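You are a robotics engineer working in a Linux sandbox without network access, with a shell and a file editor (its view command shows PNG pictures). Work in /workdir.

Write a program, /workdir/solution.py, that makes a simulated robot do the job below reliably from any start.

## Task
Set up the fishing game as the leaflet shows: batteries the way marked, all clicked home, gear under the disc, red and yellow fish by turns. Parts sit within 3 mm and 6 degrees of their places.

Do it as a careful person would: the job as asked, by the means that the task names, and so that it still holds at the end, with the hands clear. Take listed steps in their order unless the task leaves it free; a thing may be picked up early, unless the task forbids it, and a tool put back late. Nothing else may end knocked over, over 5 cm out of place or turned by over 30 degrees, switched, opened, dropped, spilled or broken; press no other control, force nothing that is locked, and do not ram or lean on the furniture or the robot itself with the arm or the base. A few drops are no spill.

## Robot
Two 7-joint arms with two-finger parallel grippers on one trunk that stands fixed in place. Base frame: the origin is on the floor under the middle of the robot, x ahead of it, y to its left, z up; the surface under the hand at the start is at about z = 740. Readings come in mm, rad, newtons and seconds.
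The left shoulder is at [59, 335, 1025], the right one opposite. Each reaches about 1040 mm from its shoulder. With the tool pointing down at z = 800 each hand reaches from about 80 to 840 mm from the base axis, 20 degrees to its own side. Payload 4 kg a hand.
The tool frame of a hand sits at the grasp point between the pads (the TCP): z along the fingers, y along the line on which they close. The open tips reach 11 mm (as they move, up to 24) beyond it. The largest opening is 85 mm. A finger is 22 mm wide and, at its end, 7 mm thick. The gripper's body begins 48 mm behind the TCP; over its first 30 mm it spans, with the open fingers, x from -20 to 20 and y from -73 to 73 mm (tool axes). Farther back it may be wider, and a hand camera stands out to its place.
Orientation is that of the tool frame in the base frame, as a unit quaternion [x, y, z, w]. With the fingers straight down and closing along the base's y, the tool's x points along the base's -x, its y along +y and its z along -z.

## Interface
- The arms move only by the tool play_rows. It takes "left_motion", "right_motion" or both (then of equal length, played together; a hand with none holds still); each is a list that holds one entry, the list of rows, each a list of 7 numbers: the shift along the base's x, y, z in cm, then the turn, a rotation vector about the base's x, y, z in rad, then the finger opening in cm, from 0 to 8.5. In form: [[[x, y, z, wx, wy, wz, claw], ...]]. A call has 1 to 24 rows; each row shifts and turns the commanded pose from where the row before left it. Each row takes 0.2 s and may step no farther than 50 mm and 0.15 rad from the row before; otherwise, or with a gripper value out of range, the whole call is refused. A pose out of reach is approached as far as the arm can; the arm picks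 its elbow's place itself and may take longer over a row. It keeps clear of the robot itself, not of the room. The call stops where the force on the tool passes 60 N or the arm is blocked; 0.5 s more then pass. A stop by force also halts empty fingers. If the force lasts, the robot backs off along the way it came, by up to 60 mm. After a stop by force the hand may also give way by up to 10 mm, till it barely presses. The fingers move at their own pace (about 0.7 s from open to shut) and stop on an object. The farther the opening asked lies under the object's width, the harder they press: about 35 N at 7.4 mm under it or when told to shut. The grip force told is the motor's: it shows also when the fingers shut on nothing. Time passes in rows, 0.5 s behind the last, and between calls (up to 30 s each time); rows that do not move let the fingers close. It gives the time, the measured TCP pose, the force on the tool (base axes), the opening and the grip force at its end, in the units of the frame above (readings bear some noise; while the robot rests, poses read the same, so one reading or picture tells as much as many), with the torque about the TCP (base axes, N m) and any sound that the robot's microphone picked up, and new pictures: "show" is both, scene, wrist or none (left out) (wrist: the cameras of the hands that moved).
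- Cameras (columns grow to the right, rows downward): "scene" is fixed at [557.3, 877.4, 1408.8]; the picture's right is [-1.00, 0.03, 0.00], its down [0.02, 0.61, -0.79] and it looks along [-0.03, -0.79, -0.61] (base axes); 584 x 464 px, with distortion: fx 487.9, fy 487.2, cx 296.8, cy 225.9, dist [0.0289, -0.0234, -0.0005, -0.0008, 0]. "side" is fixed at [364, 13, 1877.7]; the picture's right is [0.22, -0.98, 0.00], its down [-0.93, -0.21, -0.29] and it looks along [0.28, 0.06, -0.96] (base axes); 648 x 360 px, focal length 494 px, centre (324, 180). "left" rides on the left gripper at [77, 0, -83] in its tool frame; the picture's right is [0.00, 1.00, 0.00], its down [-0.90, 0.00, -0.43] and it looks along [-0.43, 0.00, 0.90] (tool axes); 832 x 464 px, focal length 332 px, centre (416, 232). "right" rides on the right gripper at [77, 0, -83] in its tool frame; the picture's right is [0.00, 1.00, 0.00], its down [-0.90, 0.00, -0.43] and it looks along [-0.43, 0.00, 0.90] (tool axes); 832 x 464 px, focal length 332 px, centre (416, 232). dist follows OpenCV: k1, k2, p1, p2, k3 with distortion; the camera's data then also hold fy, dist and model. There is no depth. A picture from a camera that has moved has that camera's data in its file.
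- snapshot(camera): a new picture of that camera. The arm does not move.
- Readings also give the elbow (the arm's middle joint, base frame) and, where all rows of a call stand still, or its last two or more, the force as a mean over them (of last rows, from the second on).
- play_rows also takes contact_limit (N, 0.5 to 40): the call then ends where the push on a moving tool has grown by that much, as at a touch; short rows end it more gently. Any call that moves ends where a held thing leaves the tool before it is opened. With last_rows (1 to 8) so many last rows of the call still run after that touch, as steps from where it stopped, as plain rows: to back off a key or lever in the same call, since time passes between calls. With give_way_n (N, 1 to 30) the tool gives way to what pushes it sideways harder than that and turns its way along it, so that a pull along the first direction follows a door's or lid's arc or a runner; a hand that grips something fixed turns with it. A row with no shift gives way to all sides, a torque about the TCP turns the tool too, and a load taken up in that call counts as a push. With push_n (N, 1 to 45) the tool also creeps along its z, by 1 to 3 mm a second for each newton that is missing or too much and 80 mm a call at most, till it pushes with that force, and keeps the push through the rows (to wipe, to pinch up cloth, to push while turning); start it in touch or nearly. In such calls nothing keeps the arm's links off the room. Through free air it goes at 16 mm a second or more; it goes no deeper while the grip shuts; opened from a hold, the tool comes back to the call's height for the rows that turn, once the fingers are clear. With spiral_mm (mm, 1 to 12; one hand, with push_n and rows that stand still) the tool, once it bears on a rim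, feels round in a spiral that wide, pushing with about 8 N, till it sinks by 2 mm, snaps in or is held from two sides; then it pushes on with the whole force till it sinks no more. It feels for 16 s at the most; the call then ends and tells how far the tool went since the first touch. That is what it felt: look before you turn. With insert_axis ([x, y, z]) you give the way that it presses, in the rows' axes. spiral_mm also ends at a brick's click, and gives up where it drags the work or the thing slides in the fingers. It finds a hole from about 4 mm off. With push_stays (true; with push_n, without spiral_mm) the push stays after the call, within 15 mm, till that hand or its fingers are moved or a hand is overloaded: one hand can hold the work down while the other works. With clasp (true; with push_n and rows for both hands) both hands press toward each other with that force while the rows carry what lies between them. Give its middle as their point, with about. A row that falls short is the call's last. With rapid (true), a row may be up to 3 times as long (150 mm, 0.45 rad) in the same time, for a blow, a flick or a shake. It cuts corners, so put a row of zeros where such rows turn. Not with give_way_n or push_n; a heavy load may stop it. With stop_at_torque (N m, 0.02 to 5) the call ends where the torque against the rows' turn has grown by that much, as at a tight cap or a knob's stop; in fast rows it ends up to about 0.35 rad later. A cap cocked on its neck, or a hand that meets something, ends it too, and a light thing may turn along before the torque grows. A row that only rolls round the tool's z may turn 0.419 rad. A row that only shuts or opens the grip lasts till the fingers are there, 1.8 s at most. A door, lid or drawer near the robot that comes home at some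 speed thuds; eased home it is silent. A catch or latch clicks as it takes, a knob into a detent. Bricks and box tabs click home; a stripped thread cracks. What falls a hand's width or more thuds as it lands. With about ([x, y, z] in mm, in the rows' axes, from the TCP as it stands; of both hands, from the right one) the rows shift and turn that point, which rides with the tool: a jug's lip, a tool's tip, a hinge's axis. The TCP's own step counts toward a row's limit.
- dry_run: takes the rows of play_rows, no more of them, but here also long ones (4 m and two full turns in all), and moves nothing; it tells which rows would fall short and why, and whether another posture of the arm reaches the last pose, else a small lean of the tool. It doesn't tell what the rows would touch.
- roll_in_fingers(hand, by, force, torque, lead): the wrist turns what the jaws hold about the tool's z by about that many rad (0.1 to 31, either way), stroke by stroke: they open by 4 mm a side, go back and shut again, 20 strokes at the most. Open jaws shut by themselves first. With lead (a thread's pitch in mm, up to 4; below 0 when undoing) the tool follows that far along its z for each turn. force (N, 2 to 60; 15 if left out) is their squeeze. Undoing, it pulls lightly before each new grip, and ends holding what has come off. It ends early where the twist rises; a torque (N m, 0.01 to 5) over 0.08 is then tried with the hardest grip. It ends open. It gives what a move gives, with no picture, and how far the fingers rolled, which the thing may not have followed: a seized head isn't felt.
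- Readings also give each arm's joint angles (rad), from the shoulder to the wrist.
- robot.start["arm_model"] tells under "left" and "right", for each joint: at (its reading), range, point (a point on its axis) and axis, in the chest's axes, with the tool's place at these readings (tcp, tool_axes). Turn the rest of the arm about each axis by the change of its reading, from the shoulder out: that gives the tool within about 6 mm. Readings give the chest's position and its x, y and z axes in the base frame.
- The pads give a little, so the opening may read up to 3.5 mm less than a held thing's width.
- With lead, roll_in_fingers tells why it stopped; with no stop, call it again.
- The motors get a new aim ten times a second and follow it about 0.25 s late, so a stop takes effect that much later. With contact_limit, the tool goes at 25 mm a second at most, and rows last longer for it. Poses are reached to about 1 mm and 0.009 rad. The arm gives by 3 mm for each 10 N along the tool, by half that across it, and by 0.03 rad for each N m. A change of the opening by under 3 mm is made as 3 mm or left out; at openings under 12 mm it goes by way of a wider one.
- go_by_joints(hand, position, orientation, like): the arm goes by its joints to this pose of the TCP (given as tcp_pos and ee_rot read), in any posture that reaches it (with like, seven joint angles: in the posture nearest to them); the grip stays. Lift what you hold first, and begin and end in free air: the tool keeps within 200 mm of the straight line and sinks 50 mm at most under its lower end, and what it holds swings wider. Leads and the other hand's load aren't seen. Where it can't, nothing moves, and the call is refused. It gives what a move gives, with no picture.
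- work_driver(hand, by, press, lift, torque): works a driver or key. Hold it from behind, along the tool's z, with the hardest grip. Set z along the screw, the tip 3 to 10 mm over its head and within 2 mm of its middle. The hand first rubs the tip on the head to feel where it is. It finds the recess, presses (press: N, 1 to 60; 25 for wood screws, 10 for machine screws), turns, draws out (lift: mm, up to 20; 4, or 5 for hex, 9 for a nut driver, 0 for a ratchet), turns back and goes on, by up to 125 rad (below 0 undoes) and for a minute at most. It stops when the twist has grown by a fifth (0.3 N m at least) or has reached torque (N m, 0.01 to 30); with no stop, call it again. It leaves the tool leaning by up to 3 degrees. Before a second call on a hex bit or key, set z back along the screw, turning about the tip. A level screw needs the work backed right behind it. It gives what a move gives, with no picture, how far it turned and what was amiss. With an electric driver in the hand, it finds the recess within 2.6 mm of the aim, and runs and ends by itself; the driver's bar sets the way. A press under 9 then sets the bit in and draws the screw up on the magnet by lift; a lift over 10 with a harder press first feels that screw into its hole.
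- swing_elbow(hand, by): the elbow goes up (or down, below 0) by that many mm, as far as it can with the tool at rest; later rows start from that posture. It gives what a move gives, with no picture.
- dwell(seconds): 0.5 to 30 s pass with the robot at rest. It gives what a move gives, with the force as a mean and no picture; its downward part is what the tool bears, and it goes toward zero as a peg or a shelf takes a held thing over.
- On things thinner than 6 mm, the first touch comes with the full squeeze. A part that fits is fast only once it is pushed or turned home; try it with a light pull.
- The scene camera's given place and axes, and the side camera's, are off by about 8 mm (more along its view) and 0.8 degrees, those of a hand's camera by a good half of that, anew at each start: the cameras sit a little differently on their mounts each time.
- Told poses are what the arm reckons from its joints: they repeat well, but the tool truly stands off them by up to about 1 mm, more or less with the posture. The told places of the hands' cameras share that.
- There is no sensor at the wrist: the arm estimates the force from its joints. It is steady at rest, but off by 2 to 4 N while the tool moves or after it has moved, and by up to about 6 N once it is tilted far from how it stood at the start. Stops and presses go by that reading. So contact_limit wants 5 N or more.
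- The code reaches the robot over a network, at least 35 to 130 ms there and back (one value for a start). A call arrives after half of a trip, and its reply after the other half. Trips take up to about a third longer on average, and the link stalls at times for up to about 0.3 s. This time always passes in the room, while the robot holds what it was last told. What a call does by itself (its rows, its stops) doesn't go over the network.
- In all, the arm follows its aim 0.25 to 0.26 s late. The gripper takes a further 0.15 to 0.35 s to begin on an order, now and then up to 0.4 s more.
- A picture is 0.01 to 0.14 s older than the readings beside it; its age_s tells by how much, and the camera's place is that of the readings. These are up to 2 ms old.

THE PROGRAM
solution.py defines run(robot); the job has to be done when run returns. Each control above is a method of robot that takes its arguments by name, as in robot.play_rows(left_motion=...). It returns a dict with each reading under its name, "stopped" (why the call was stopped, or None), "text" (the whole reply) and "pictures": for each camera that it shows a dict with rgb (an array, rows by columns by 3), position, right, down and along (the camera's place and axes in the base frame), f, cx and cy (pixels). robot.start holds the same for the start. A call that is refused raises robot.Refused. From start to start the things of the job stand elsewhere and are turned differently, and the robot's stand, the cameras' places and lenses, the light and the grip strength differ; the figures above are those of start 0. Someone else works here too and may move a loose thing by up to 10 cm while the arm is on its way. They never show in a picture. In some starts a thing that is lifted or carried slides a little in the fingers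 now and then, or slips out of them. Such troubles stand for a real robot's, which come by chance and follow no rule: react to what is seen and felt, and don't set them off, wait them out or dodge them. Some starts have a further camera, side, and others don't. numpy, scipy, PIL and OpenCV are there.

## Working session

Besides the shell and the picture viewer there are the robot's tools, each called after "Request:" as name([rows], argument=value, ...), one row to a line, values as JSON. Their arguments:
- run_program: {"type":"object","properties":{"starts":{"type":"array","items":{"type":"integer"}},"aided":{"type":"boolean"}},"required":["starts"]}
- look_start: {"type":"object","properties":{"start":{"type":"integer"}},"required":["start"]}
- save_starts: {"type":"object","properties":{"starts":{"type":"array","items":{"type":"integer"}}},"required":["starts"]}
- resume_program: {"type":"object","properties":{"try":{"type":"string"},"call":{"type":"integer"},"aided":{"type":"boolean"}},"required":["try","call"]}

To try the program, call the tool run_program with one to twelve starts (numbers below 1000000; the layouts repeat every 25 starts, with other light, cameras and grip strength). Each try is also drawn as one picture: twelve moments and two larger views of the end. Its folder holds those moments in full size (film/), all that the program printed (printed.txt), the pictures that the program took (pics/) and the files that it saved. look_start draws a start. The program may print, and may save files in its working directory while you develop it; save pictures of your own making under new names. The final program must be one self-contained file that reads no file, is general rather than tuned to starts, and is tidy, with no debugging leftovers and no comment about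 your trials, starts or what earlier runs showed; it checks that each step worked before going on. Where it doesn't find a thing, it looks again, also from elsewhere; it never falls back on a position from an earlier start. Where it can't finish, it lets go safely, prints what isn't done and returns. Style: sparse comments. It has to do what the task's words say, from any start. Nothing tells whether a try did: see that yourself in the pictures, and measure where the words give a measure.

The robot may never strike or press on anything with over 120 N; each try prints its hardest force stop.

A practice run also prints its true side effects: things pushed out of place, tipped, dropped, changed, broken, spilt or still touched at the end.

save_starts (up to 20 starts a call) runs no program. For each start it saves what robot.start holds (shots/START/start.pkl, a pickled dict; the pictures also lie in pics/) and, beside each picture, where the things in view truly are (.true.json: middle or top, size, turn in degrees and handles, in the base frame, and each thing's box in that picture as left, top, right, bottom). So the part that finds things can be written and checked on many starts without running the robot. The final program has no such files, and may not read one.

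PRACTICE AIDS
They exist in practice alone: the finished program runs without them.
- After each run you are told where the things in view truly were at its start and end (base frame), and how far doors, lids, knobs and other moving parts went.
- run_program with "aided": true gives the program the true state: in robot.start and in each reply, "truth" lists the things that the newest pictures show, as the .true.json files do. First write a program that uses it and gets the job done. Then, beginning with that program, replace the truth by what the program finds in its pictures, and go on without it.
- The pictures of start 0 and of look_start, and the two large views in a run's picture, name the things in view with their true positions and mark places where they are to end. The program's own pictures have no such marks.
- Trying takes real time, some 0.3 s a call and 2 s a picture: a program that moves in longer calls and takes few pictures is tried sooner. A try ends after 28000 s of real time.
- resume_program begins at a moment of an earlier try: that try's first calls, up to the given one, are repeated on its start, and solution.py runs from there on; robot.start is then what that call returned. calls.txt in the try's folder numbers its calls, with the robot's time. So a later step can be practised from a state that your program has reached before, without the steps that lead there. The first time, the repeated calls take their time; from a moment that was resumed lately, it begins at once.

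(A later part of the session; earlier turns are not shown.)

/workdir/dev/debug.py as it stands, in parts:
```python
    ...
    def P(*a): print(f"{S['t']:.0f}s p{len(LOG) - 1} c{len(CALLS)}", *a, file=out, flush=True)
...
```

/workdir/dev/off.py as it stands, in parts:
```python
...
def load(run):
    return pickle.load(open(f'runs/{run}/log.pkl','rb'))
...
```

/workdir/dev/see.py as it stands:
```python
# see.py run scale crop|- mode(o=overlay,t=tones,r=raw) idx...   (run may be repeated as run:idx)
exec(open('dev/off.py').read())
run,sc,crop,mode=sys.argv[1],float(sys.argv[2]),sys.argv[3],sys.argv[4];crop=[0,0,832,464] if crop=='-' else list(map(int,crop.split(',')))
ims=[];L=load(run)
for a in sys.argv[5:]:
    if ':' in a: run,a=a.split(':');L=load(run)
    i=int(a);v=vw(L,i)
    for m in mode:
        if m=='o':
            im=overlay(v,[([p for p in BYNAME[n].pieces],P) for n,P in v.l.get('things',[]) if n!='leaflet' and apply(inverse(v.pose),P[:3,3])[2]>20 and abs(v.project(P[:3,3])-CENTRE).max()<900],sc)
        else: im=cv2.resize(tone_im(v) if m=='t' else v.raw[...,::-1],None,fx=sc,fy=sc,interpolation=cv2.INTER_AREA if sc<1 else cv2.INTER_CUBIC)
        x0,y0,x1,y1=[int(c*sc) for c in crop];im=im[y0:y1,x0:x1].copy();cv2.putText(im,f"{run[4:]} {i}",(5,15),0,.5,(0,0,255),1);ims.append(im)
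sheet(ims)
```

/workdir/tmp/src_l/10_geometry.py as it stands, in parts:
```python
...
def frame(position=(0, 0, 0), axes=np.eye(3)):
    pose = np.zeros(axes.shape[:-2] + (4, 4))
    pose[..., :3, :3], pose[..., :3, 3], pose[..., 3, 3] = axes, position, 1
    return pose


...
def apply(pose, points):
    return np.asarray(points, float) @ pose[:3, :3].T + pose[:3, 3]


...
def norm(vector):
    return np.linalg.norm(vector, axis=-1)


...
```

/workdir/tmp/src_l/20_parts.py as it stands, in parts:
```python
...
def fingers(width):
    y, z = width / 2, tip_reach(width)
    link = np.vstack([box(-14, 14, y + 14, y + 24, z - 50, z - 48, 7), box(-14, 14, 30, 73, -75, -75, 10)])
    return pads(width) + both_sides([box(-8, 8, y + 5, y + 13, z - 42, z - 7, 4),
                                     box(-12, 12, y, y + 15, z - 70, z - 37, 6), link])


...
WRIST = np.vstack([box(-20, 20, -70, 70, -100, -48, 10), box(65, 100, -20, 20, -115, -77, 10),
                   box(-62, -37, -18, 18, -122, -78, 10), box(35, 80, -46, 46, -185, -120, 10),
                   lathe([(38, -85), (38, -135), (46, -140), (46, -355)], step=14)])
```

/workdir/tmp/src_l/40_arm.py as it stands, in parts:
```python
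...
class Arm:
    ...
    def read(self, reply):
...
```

```bash
cd /workdir && export OMP_NUM_THREADS=1 && sed -n 72,86p runs/040_start822/out.txt | cut -c1-250; python3 dev/see.py 040_start822 0.7 - o 53 54 55 56 040_start821:130 131 134 136 141 && cat > tmp/q.py <<'E'
import pickle,numpy as np
np.set_printoptions(precision=1,suppress=True,linewidth=200)
for run,rg in (('040_start822',range(49,58)),('040_start821',[115,116,130,131,132,133,134,135,136,141,142,143,144,145])):
    L=pickle.load(open(f'runs/{run}/log.pkl','rb'))
    for i in rg:
        print(run,i,L[i]['tag'],L[i]['tool'][:3,3],[(t['name'][:6],np.round(t['centre']).tolist(),t['yaw'],t['tilt']) for t in L[i]['truth'] if 'holder' in t['name'] or 'rod' in t['name']])
E
python3 tmp/q.py
```

```text
339s p50 c148    STOP stopped in row 10 (right hand): the held thing left the tool; the commanded pose is now the measured one
339s p50 c148 TROUBLE in line_up the hub cap has slipped out of the fingers [ 759.  -233.7  900.2] yaw 162 tilt 20 w 18.5
347s p52 c152    scene +hub cap[ 591. -287.  755.]t90
353s p53 c154    scene -rod[ 649. -195.  820.] +rod[ 667. -199.  820.]t0
362s p54 c157   HUNT hub cap [ 762. -235.  881.] (0s) [0.9 0.8] askew False [ 592.4 -295.   754.8] yaw 106 tilt 90 TRUE d[-0.1 -0.3 -1.2] yaw 11.0 tilt 83
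362s p54 c157   plan hub cap 5.9 (0.2s) right w 29.7 [ 586.  -272.4  772.3] yaw 106 tilt 50 -> seat [624.1 -38.3 827.5] yaw 114 tilt 40 | thing [ 592.4 -295.   754.8] yaw 106 tilt 90 TRUE d[-0.1 -0.3 -1.2] yaw 11.0 tilt 83
369s p55 c160    scene -hub cap[ 590. -286.  755.] +rod[ 560. -310.  810.]t0
377s p56 c164    scene -holder[ 617. -231.  760.] +holder[ 535. -250.  760.]t0 +hub cap[ 557. -326.  755.]t90 +rod[ 596. -253.  820.]t0
377s p56 c164   plan hub cap 13.5 (2.9s) right w 29.7 [ 555.1 -337.1  774.2] yaw -97 tilt 40 -> TABLE [572.2 121.8 774.2] yaw -90 tilt 40 | thing [ 555.5 -334.5  754.8] yaw 83 tilt 90 TRUE d[ 0.6 -0.6 -0.2] yaw -10.0 tilt 84
387s p57 c167    scene -rod[ 559. -305.  810.] +rod[ 568. -302.  820.]t0
387s p57 c167   plan hub cap 13.0 (2.9s) right w 29.7 [ 554.5 -335.2  775.4] yaw 83 tilt 30 -> TABLE [ 445.  -157.1  775.4] yaw -135 tilt 30 | thing [ 554.4 -335.8  754.8] yaw 83 tilt 90 TRUE d[-0.5 -1.9 -0.2] yaw -10.0 tilt 84
400s p58 c172   plan hub cap 12.7 (2.6s) right w 29.7 [ 555.5 -333.8  775.3] yaw 83 tilt 30 -> TABLE [ 445.  -157.1  775.4] yaw -135 tilt 30 | thing [ 555.4 -334.4  754.7] yaw 83 tilt 90 TRUE d[ 0.4 -0.5 -0.3] yaw -10.0 tilt 84
407s p59 c174   plan hub cap 12.2 (2.7s) right w 29.7 [ 555.3 -334.5  775.2] yaw 86 tilt 30 -> TABLE [ 445.  -157.1  775.4] yaw -135 tilt 30 | thing [ 555.2 -335.1  754.7] yaw 86 tilt 90 TRUE d[-0.2 -1.2 -0.3] yaw -10.0 tilt 84
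418s p61 c178    held [ 555.1 -335.4  754.3] yaw 86 tilt 90 TRUE d[-0.3 -1.4 -0.7] yaw -10.0 tilt 84
419s p61 c179  took w 29.6
040_start822 49 334s [ 840.8 -352.5  767.8] [('toy fi', [664.0, -200.0, 820.0], -85.0, 0), ('toy fi', [669.0, -255.0, 820.0], -85.0, 0), ('parts ', [615.0, -232.0, 760.0], -85.0, 0)]
040_start822 50 339s [ 759.  -233.7  900.2] [('toy fi', [664.0, -199.0, 820.0], -85.0, 0), ('toy fi', [669.0, -255.0, 820.0], -85.0, 0), ('parts ', [615.0, -232.0, 760.0], -85.0, 0)]
040_start822 51 344s [ 758.6 -233.8  909.7] [('toy fi', [664.0, -199.0, 820.0], -85.0, 0), ('toy fi', [669.0, -255.0, 820.0], -85.0, 0), ('parts ', [615.0, -232.0, 760.0], -85.0, 0)]
040_start822 52 347s [ 762.2 -235.   907.6] [('toy fi', [664.0, -199.0, 820.0], -85.0, 0), ('toy fi', [669.0, -255.0, 820.0], -85.0, 0), ('parts ', [615.0, -232.0, 760.0], -85.0, 0)]
040_start822 53 353s [ 761.9 -234.9  902.5] [('toy fi', [664.0, -199.0, 820.0], -85.0, 0), ('toy fi', [669.0, -255.0, 820.0], -85.0, 0), ('parts ', [615.0, -232.0, 760.0], -85.0, 0)]
040_start822 54 362s [ 761.6 -234.8  900.1] [('toy fi', [664.0, -199.0, 820.0], -85.0, 0), ('toy fi', [669.0, -255.0, 820.0], -85.0, 0), ('parts ', [615.0, -232.0, 760.0], -85.0, 0)]
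040_start822 55 369s [ 585.7 -272.8  863.3] [('toy fi', [593.0, -253.0, 820.0], -119.0, 0), ('toy fi', [563.0, -303.0, 820.0], -115.0, 3), ('parts ', [535.0, -252.0, 760.0], -120.0, 0)]
040_start822 56 377s [ 586.4 -273.4  990.2] [('toy fi', [593.0, -253.0, 820.0], -119.0, 0), ('toy fi', [566.0, -301.0, 820.0], -115.0, 0), ('parts ', [535.0, -252.0, 760.0], -120.0, 0)]
040_start822 57 387s [ 554.3 -336.8  926.1] [('toy fi', [593.0, -253.0, 820.0], -119.0, 0), ('toy fi', [566.0, -301.0, 820.0], -115.0, 0), ('parts ', [535.0, -252.0, 760.0], -120.0, 0)]
040_start821 115 760s [ 590.9 -330.6  889.1] [('toy fi', [590.0, -274.0, 820.0], -92.0, 0), ('toy fi', [588.0, -330.0, 820.0], -92.0, 0), ('parts ', [538.0, -300.0, 760.0], -92.0, 0)]
040_start821 116 766s [682.7 -65.6 960.6] [('toy fi', [607.0, -269.0, 820.0], -85.0, 0), ('toy fi', [689.0, -75.0, 872.0], -8.0, 8)]
040_start821 130 868s [682.1 -64.5 943. ] [('toy fi', [607.0, -269.0, 820.0], -85.0, 0), ('toy fi', [719.0, -89.0, 773.0], -124.0, 64)]
040_start821 131 873s [682.4 -64.8 942. ] [('toy fi', [607.0, -269.0, 820.0], -85.0, 0), ('toy fi', [719.0, -89.0, 773.0], -124.0, 64)]
040_start821 132 883s [682.7 -65.2 942.6] [('toy fi', [607.0, -269.0, 820.0], -85.0, 0), ('toy fi', [719.0, -89.0, 773.0], -124.0, 64)]
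040_start821 133 889s [682.  -64.8 911.9] [('toy fi', [607.0, -269.0, 820.0], -85.0, 0), ('toy fi', [719.0, -89.0, 773.0], -124.0, 64)]
040_start821 134 894s [682.1 -64.6 902. ] [('toy fi', [607.0, -269.0, 820.0], -85.0, 0), ('toy fi', [719.0, -89.0, 773.0], -124.0, 64)]
040_start821 135 904s [682.2 -65.1 899.8] [('toy fi', [607.0, -269.0, 820.0], -85.0, 0), ('toy fi', [719.0, -89.0, 773.0], -124.0, 64)]
040_start821 136 923s [678.6 -55.2 884.9] [('toy fi', [607.0, -269.0, 820.0], -85.0, 0), ('toy fi', [719.0, -89.0, 773.0], -124.0, 64)]
040_start821 141 954s [ 558.2 -367.8  911.9] [('toy fi', [554.0, -374.0, 820.0], -78.0, 1), ('toy fi', [681.0, -64.0, 830.0], -168.0, 0), ('parts ', [507.0, -407.0, 760.0], -83.0, 0)]
040_start821 142 958s [ 558.3 -366.5  912.1] [('toy fi', [555.0, -372.0, 820.0], -78.0, 0), ('toy fi', [681.0, -64.0, 830.0], -168.0, 0), ('parts ', [507.0, -407.0, 760.0], -83.0, 0)]
040_start821 143 964s [ 624.9 -245.   886.3] [('toy fi', [555.0, -372.0, 820.0], -78.0, 0), ('toy fi', [681.0, -64.0, 830.0], -168.0, 0), ('parts ', [507.0, -407.0, 760.0], -83.0, 0)]
040_start821 144 978s [ 529.  -410.3  832.6] [('toy fi', [570.0, -453.0, 820.0], -99.0, 1), ('toy fi', [681.0, -64.0, 830.0], -168.0, 0), ('parts ', [513.0, -470.0, 760.0], -103.0, 0)]
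040_start821 145 985s [ 528.7 -410.8  990.1] [('toy fi', [569.0, -453.0, 820.0], -99.0, 0), ('toy fi', [681.0, -64.0, 830.0], -168.0, 0), ('parts ', [513.0, -470.0, 760.0], -103.0, 0)]
```

View /workdir/tmp/a.png

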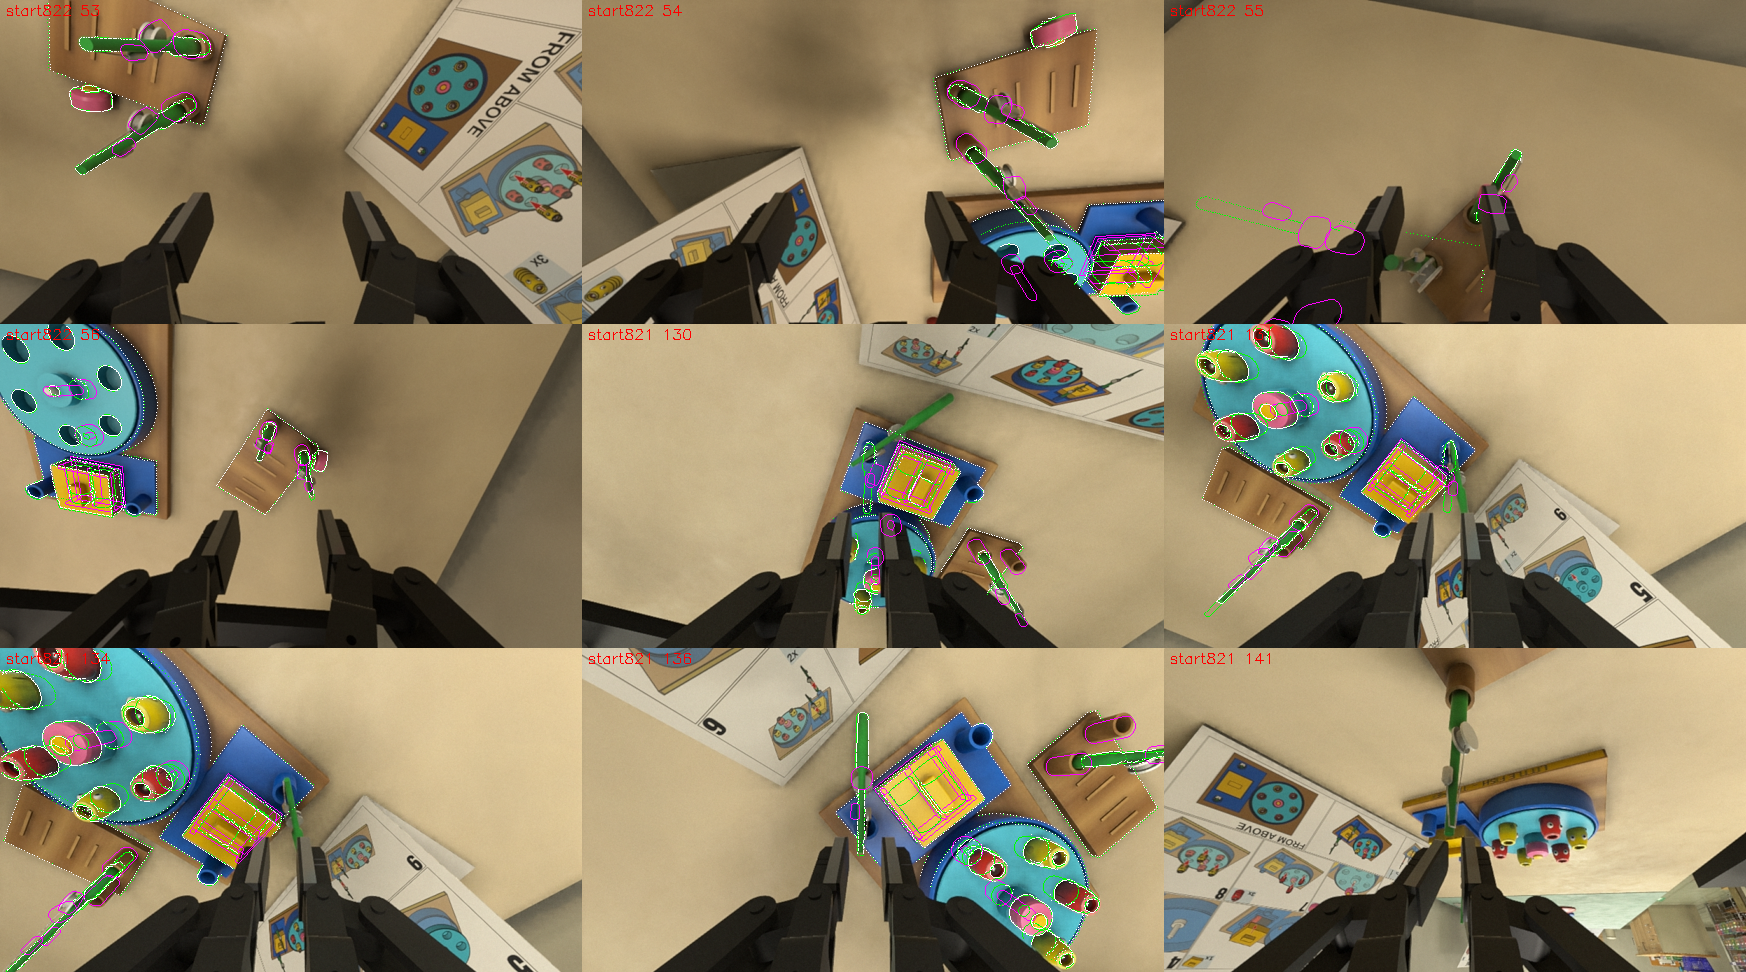

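```bash
cd /workdir && export OMP_NUM_THREADS=1 && cat > tmp/q.py <<'E'
exec(open('dev/off.py').read())
S,C=pickle.load(open('runs/040_start822/calls.pkl','rb'));L=load('040_start822')
print([(n,P[:3,3].round(),round(P[2,2],2)) for n,P in L[54]['things'] if n in('rod','holder')])
for i in range(156,161):
    n,k,r=C[i];p=C[i-1][2]
    T=frame(p['right_tcp_pos'],Rotation.from_quat(p['right_ee_rot']).as_matrix())
    print(i+1,n,r['time_s'],np.array(r['right_tcp_pos']),np.array(r['right_contact_force']),r['stopped'],np.array(r['right_elbow']))
    if n=='play_rows':
        for row in k['right_motion'][0]:
            T=frame(T[:3,3]+10*np.array(row[:3]),Rotation.from_rotvec(row[3:6]).as_matrix()@T[:3,:3])
            b=apply(T,np.vstack([WRIST,*fingers(round(row[6]*10))]))
            print('   ',T[:3,3].round(),[round(min(np.hypot(norm(b[:,:2]-c),np.maximum(b[:,2]-890,0)))) for c in ((666,-199),(671,-255))])
E
python3 tmp/q.py
```

```text
[('holder', array([ 617., -231.,  740.]), np.float64(1.0)), ('rod', array([ 672., -255.,  750.]), np.float64(1.0)), ('rod', array([ 659., -186.,  750.]), np.float64(1.0))]
157 play_rows 362.3 [ 761.6 -234.8  900.1] [ 0.6 -0.4 -2.6] None [ 439.  -271.2 1198.1]
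    [ 762. -235.  900.] [78, 49]
    [ 762. -235.  900.] [73, 46]
    [ 762. -235.  900.] [69, 45]
    [ 762. -235.  900.] [64, 45]
    [ 762. -235.  900.] [60, 46]
    [ 762. -235.  900.] [57, 45]
    [ 762. -235.  900.] [55, 46]
    [ 762. -235.  900.] [54, 48]
    [ 762. -235.  900.] [54, 48]
    [ 762. -235.  900.] [54, 48]
158 play_rows 366.2 [ 630.2 -262.8  882.1] [0.3 0.  0.6] None [ 313.  -128.  1293.1]
    [ 762. -235.  900.] [63, 57]
    [ 762. -235.  900.] [63, 57]
    [ 740. -240.  900.] [46, 36]
    [ 718. -244.  900.] [37, 13]
    [ 696. -249.  900.] [38, 1]
    [ 674. -254.  900.] [45, 16]
    [ 652. -258.  891.] [38, 2]
    [ 630. -263.  882.] [25, 7]
159 swing_elbow 367.3 [ 630.2 -263.3  881.6] [-0.1 -1.3 -0.4] None [ 321.1 -143.9 1298. ]
160 play_rows 368.6 [ 585.7 -272.8  863.3] [-0.8 -2.8  1. ] None [ 298.  -93. 1278.]
    [ 608. -268.  872.] [9, 26]
    [ 586. -273.  863.] [27, 39]
    [ 586. -273.  863.] [27, 39]
    [ 586. -273.  863.] [27, 39]
161 swing_elbow 371.8 [ 585.8 -272.8  863.4] [-1.4 -2.3  0.7] None [ 309.1 -111.1 1283.9]
```

```bash
cd /workdir && export OMP_NUM_THREADS=1 && cat src/50_plan.py; cat dev/ed.py; cat dev/moved.py; grep -n "TUBES" src/20_parts.py
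```

```text
# ---------------------------------------------------------------- planning

HOVER = 55
HANDY = np.array([520, 0, TABLE])
PITCHES = (0, 10, -10, 20, -20, 30, -30, 40, -40, 45, 50, 55, 60)


@dataclass(eq=False)
class Seat:
    """Where a part goes. It enters from depth above; free is the cost of any other turn about its z."""
    kind: Kind
    carrier: Thing
    place: np.ndarray
    depth: float = 0
    free: float = 0
    clicks: bool = False
    release: float = 0
    proud: float = 0
    part: Thing = None
    home: bool = False

    @property
    def pose(self):
        return self.carrier.pose @ self.place if self.carrier else self.place

    @property
    def play(self):
        """By how much a part may stop short and yet not stand on a rim."""
        return {ROD: 16, RED_FISH: 6, YELLOW_FISH: 6}.get(self.kind, 3.5) if self.carrier else 8

    def goals(self, holds):
        """The costs of the ways to let go of a part, and their poses for each of its poses in the hand."""
        costs, spins = np.zeros(360 // self.kind.period), np.tile(range(0, 360, self.kind.period), (len(holds), 1))
        level = 90 - heading(holds[:, None, 1])
        if abs(self.place[2, 2]) < 0.5:
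            if self.kind.round:
                costs, spins = np.zeros(2), level + heading(self.place[2]) + (0, 180)
        elif self.free < np.inf:
            costs, spins = np.r_[costs, [self.free] * 18], np.c_[spins, level + range(0, 360, 20)]
        turns = turn(spins.reshape(-1, 1) * Z).reshape(*spins.shape, 3, 3)
        return costs, shifted(self.pose, self.release * Z) @ frame(axes=turns)


@dataclass
class Plan:
    cost: float = np.inf
    arm: Arm = None
    thing: Thing = None
    hold: np.ndarray = None
    width: float = 0
    seat: Seat = None
    goal: np.ndarray = None


def cheapest(plans):
    return min(plans, key=lambda plan: plan.cost, default=Plan())


def fits_hand(kind, hold, width):
    x, y, z = apply(hold, kind.skin[::3]).T
    squeezed = (abs(x) < 11.5) & (z < tip_reach(width) + 1 - np.maximum(abs(x) - 8, 0)) & (abs(y) > width / 2 + 1.5)
    return not (squeezed | (abs(x) < 26) & (z < -44) | (z < -72)).any()


@lru_cache(50)
def grasps(kind, *up):
    """For each grip of a part whose direction up is given: costs, the part's poses in the hand, and the width."""
    up, angles, found = unit(np.array(up)), np.arange(0, 360, 15), []
    if abs(up[2]) < 0.97:
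        angles = heading(up) + np.r_[angles, -10, -5, 5, 10, 170, 175, 185, 190] + 90
    for point, directions, width, depth, cost in kind.grips:
        costs, holds = [], []
        for across in directions or [np.r_[polar(1, angle), 0] for angle in angles]:
            roll, rise = abs(across @ up), unit(up - across * (across @ up))
            for pitch in PITCHES if roll < 0.55 else ():
                along = turn(across * pitch) @ -rise
                axes = np.column_stack([np.cross(across, along), across, along])
                tool = frame(point - axes @ (np.clip(-pitch / 6, -4, 4), 0, tip_reach(width) - depth), axes)
                lowest = ((apply(tool, fingers(width)[0]) - point) @ rise).min()
                hold = inverse(shifted(tool, -rise * (lowest + depth)))
                if fits_hand(kind, hold, width):
                    costs.append(cost + 5 * roll + abs(pitch) / 40 + (pitch / 40) ** 2)
                    holds.append(hold)
        if holds:
            found.append((np.array(costs), np.array(holds), width))
    return found


def top_of(kind, pose):
    skin = apply(pose, kind.skin)
    middle = skin[:, :2].mean(0)
    return np.r_[middle, skin[norm(skin[:, :2] - middle) < 8, 2].max()]


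class Planner:
    def __init__(self, scene, arms):
        self.scene, self.arms = scene, arms
        self.failed, self.daring = [], 0

    def has_room(self, arm, tools):
        other, = set(self.arms) - {arm}
        wrist = tools[..., :2, 3] - HAND * tools[..., :2, 2]
        return ((norm(other.home[:2, 3] - tools[..., :2, 3]) > 270) & (norm(other.home[:2, 3] - wrist) > 200)
                & ((wrist[..., 0] > 170) | (arm.side * wrist[..., 1] > 200)))

    def reaching(self, arm, tools, opening, limit):
        """What the poses cost the arm, the things on the table aside."""
        slack, hull = 4 * bool(self.scene.held or self.daring), hand_hull(opening)
        costs = np.where(self.has_room(arm, tools) & (tools[..., 2, 2] < -0.35), 0, np.inf)
        costs[costs == 0] = arm.strain(tools[costs == 0], limit)
        fair = tools[costs < np.inf]
        y, z = ((fair[:, 1:3, :3] @ hull.T).min(2) + fair[:, 1:3, 3]).T
        extra = np.where((z < TABLE - 1 - self.daring) | (y < np.minimum(-660, fair[:, 1, 3] - 80) - slack), np.inf, 0)
        for other, pose in self.failed:
            extra += 3 * (other is arm) * (norm(pose[:2, 3] - fair[:, :2, 3]) < 15) * (turn_between(pose, fair) < 25)
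        costs[costs < np.inf] += extra
        return costs

    def crowding(self, arm, tool, opening, relief, load=np.zeros((0, 3))):
        """What it costs to come down between the things to a pose and to leave it upward."""
        tip_room, wrist_room = (0, 4) if self.scene.held or self.daring else (2, 8)
        tips, wrist = apply(tool, np.vstack(fingers(opening))), apply(tool, WRIST)
        if (relief.overlap(tips, tip_room) > 1 - tip_room / 2 + self.daring
                or relief.overlap(wrist, wrist_room) > 4 - wrist_room):
            return np.inf
        cost = sum(price for points, margin, price in
                   ((tips, 5, 1), (tips, 10, 0.2), (wrist, 14, 1.5), (wrist, 20, 0.5), (wrist, 30, 0.2))
                   if relief.overlap(points, margin) > 0)
        rise = max(relief.overlap(np.vstack([tips, wrist, apply(tool, load)]), 20) + 10, HOVER)
        return cost + 0.5 * min(arm.strain(shifted(tool, rise * Z)), 4 if self.scene.held or self.daring else np.inf)

    def gape(self, width):
        return min(round(width + (7 if self.daring else 13)), 85)

    def picks(self, thing, limit):
        """Arm, costs, poses in the hand and width of the ways to have hold of the thing."""
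        if thing is self.scene.held:
            yield thing.carrier, np.zeros(1), thing.place[None], thing.carrier.width
            return
        for (costs, holds, width), arm in product(grasps(thing.kind, *thing.pose[2, :3].round(3)), self.arms):
            tools = thing.pose @ inverse(holds)
            way = norm(tools[:, :2, 3] - arm.pose[:2, 3]) + 2 * turn_between(tools, arm.pose)
            costs = costs + np.minimum(way / 100, 0.4) + way / 5000 + self.reaching(arm, tools, self.gape(width), limit)
            if costs.min() < np.inf:
                yield arm, costs[costs < np.inf], holds[costs < np.inf], width

    def placings(self, arm, thing, holds, width, seat, limit):
        """Costs and poses of the ways to let go at the seat, for each pose in the hand."""
        costs, goals = seat.goals(holds)
        tools = goals @ inverse(holds)[:, None]
        arrived = thing is self.scene.held and norm((seat.pose - thing.pose)[:2, 3]) < 30
        costs = costs + turn_between(goals, thing.pose) / (60 if arrived else 900)
        costs += (angle_between(tools[..., :3, 2], -Z) / 50) ** 4
        if seat.kind is DISC and seat.carrier:
            costs += 2 * np.maximum(-tools[..., :3, 0] @ seat.carrier.pose[:3, 0], 0)
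        return costs + self.reaching(arm, tools, round(width + 4), limit), goals

    def transfer(self, thing, seats, relief):
        """The cheapest way to take the thing to one of the seats, which come with a cost."""
        held, best = thing is self.scene.held, Plan()
        limit = 1 if held else 0.92 if thing in self.scene.things else 0.82
        for arm, costs, holds, width in self.picks(thing, limit):
            @lru_cache(None)
            def taking(hold):
                return 0 if held else self.crowding(arm, thing.pose @ inverse(holds[hold]), self.gape(width), relief,
                                                    apply(holds[hold], thing.kind.hull))
            for extra, seat in sorted(seats, key=first):
                if extra + costs.min() >= best.cost:
                    break
                bounds, goals = self.placings(arm, thing, holds, width, seat, limit)
                bounds += extra + costs[:, None]
                for hold, goal in zip(*np.unravel_index(np.argsort(bounds, None), bounds.shape)):
                    if bounds[hold, goal] >= best.cost:
                        break
                    if bounds[hold, goal] + taking(hold) < best.cost:
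                        cost = bounds[hold, goal] + taking(hold) + self.crowding(
                            arm, goals[hold, goal] @ inverse(holds[hold]), round(width + 4), relief,
                            apply(holds[hold], thing.kind.hull))
                        best = cheapest([best, Plan(cost, arm, thing, holds[hold], width, seat, goals[hold, goal])])
        return best

    def touching(self, top, yaw, relief, way=0 * X):
        """Arm and pose for shut fingers, best lengthwise along yaw, that touch a point and go some way."""
        options = list(product(range(0, 360, 15), PITCHES))
        tools = np.array([pointing_down(top, yaw + aside) @ frame(axes=turn(Y * pitch))
                          @ frame((8.2 * np.sign(pitch), 0, -tip_reach(0))) for aside, pitch in options])
        shifts, best = spaced(0 * X, way, 30) + Z, (np.inf, None, None)
        for arm in self.arms:
            costs = np.array([abs(pitch) / 20 + abs(wrap(aside, 180)) / 90 for aside, pitch in options])
            costs += 0.5 * (norm(arm.pose[:3, 3] - top) > 200) + turn_between(tools, arm.pose) / 100
            costs += sum(self.reaching(arm, shifted(tools, shift), 0, 0.92) for shift in shifts)
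            for cost, tool in sorted(zip(costs, tools), key=first):
                for shift in shifts:
                    if cost < best[0]:
                        cost += self.crowding(arm, shifted(tool, shift), 0, relief)
                best = min(best, (cost, arm, tool), key=first)
        return best[1:]

    def dragging(self, thing):
        """Arm, pose and way for shut fingers that draw a part, by its top or from behind, to a better place."""
        kind, axis, relief = thing.kind, thing.pose[:3, 2], self.scene.relief(thing)
        skin, ways = apply(thing.pose, kind.skin), []
        for angle in heading(axis if abs(axis[2]) < 0.5 else thing.pose[:, 0]) + np.arange(0, 360, 30):
            for length in range(12, 157, 12):
                way = np.r_[polar(length, angle), 0]
                if relief.sunk(skin + way) > relief.sunk(skin) or not on_table(thing.middle + 1.5 * way):
                    break
                if length in (24, 60, 108, 156):
                    there = shifted(thing.pose, way)
                    cost = self.transfer(Thing(kind, there), [(0, Seat(kind, None, there))], relief).cost
                    crowding = np.mean([relief.sunk(skin + way, room) for room in (14, 30)])
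                    remote = norm(thing.middle + way - HANDY) / 50
                    ways.append((min(cost, 12) + 3 * crowding + remote + length / 100, way))
        for _, way in sorted(ways, key=first):
            roll = (way - axis * (axis @ way)) * (kind.round and kind is not ROD and abs(axis[2]) < 0.5)
            arm = None
            if norm(roll) < 25:
                top, rise = top_of(kind, thing.pose) - roll / 4, -1.5
                arm, tool = self.touching(top, heading(way), relief, way)
            if not arm and norm(roll) > 0.8 * norm(way):
                behind, rise = unit(way) * (6 + np.ptp(skin[:, 2])), 6
                foot = np.r_[(skin.mean(0) - behind)[:2], skin[:, 2].min() + 1]
                way = way + behind / 2
                arm, tool = self.touching(foot, heading(way), relief, way)
            if arm:
                return arm, tool, way + rise * Z
        raise Trouble(f"no hand can get at the {kind.name}")

    def spots(self, thing, rest, relief):
        """A few seats on the bare table, with their costs, within easy reach and well away from other things."""
        places = box(380, 720, -400, 400, TABLE, TABLE, 15)
        room = int(thing.kind.radius) + 12
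        costs = (np.where(relief.heights(places, room) > TABLE, np.inf, 0)
                 + (relief.heights(places, room + 24) > TABLE) + 2 * (relief.heights(places, 120) > TABLE + 90)
                 + norm(places - HANDY) / 300 + norm(places - thing.middle) / 1000)
        yaws = [0] if thing.kind.round and abs(rest[2, 2]) > 0.9 else range(0, 360, 45)
        seats = []
        while len(seats) < max(3 * len(yaws), 4) and costs.min() < np.inf:
            place = places[costs.argmin()]
            seats += [(costs.min(), Seat(thing.kind, None, thing.kind.resting(turn(Z * yaw) @ rest, place, TABLE)))
                      for yaw in yaws]
            costs[norm(places - place) < 130] = np.inf
        return seats

    def choose(self, things, seat):
        """A plan that takes one of the things to the seat, or first to a better spot on the table."""
        reliefs = {thing: self.scene.relief(thing) for thing in things}
        best = cheapest(self.transfer(thing, [(0, seat)], reliefs[thing]) for thing in things)
        for thing, relief in reliefs.items():
            onward = [(0, seat)]
            for rank, rest in enumerate(thing.kind.rests):
                if best.cost > 6 + 8 * rank:
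                    spots = [(cost + 3 + min(self.transfer(Thing(thing.kind, spot.pose), onward, relief).cost,
                                             25 + 10 * rank), spot) for cost, spot in self.spots(thing, rest, relief)]
                    spots.sort(key=first)
                    onward += spots[:3]
                    best = cheapest([best, self.transfer(thing, spots, relief)])
        return best

    def clearing(self, thing):
        """A plan that takes a loose neighbour of the thing away from it."""
        near = [other for other in self.scene.things if other.kind.grips and not other.carrier
                and 0 < norm((other.middle - thing.middle)[:2]) < thing.kind.radius + other.kind.radius + 25]
        plans = []
        for other in near:
            relief = self.scene.relief(other)
            spots = self.spots(other, turn(other.kind.righting(other.pose[:3, :3])) @ other.pose[:3, :3], relief)
            spots = [(cost + norm(other.middle - thing.middle) / 10, spot) for cost, spot in spots
                     if norm(spot.pose[:3, 3] - thing.middle) > 170]
            plans.append(self.transfer(other, spots, relief))
        return cheapest(plans)

    def next_move(self, things, seat, most_daring):
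        """A plan for one of the things or for a neighbour, with less room round the hand if need be."""
        for daring in range(most_daring + 1):
            self.daring = daring
            plan = self.choose(things, seat)
            plan = plan if plan.arm else self.clearing(things[0])
            if plan.arm:
                break
        return plan

    def routes(self, start, end, radius):
        """Turning points for a carried part, best first: its way should be short, low and over the bare table."""
        relief, bends = self.scene.relief(), np.vstack([(start + end) / 2, box(380, 700, -480, 480, 0, 0, 40)])
        along, costs = np.linspace(0, 1, 25)[:, None, None], 0
        for tip in (start, end):
            points = (bends + along * (tip - bends)).reshape(-1, 3)
            heights = relief.heights(points, int(radius) + 35) - TABLE
            near = relief.heights(points, int(radius) + 65) > TABLE + 5
            costs += norm((tip - bends)[:, :2]) * (1 + heights / 40 + (heights > 5) + near).reshape(25, -1).mean(0)
        return bends[np.argsort(costs)]


def sub(f,*pairs):
    f=__import__('glob').glob(f'src/{f}*')[0];s=open(f).read()
    for p in pairs:
        if len(p)==3:
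            a=s.index(p[0]);b=s.index(p[1],a) if p[1] else len(s);s=s[:a]+p[2]+s[b:]
        else:
            assert s.count(p[0])==1,(s.count(p[0]),p[0]);s=s.replace(*p)
    open(f,'w').write(s)
exec(open('dev/off.py').read())
for run in sorted(g[5:] for a in sys.argv[1:] for g in glob.glob(f'runs/{a}')):
    try: L=load(run)
    except: continue
    seen=[];o=[]
    for i,l in enumerate(L):
        for t in l['truth'] or []:
            c=np.array(t['centre'])
            if t['name'] not in NAMES and 'leaflet' not in t['name'] or t['foot_top_z'][0]>752: continue
            if not any(n==t['name'] and norm(c-p)<6 for n,p in seen):
                if i>9 and norm(l['tool'][:3,3]-c)>50 and any(n==t['name'] for n,p in seen): o.append(f"p{i} {t['name']} {c.astype(int).tolist()} from {min((p for n,p in seen if n==t['name']),key=lambda p:norm(p-c)).astype(int).tolist()}")
                seen.append((t['name'],c))
    if o: print(run,o[:3])
77:TUBES = [(-28, 51), (28, 51)]
94:    (box(-45, 45, -70, 70, 0, 10), WOOD), *[(lathe([(10, 10), (10, 40), (8, 40)], at), ANY) for at in TUBES]],
```

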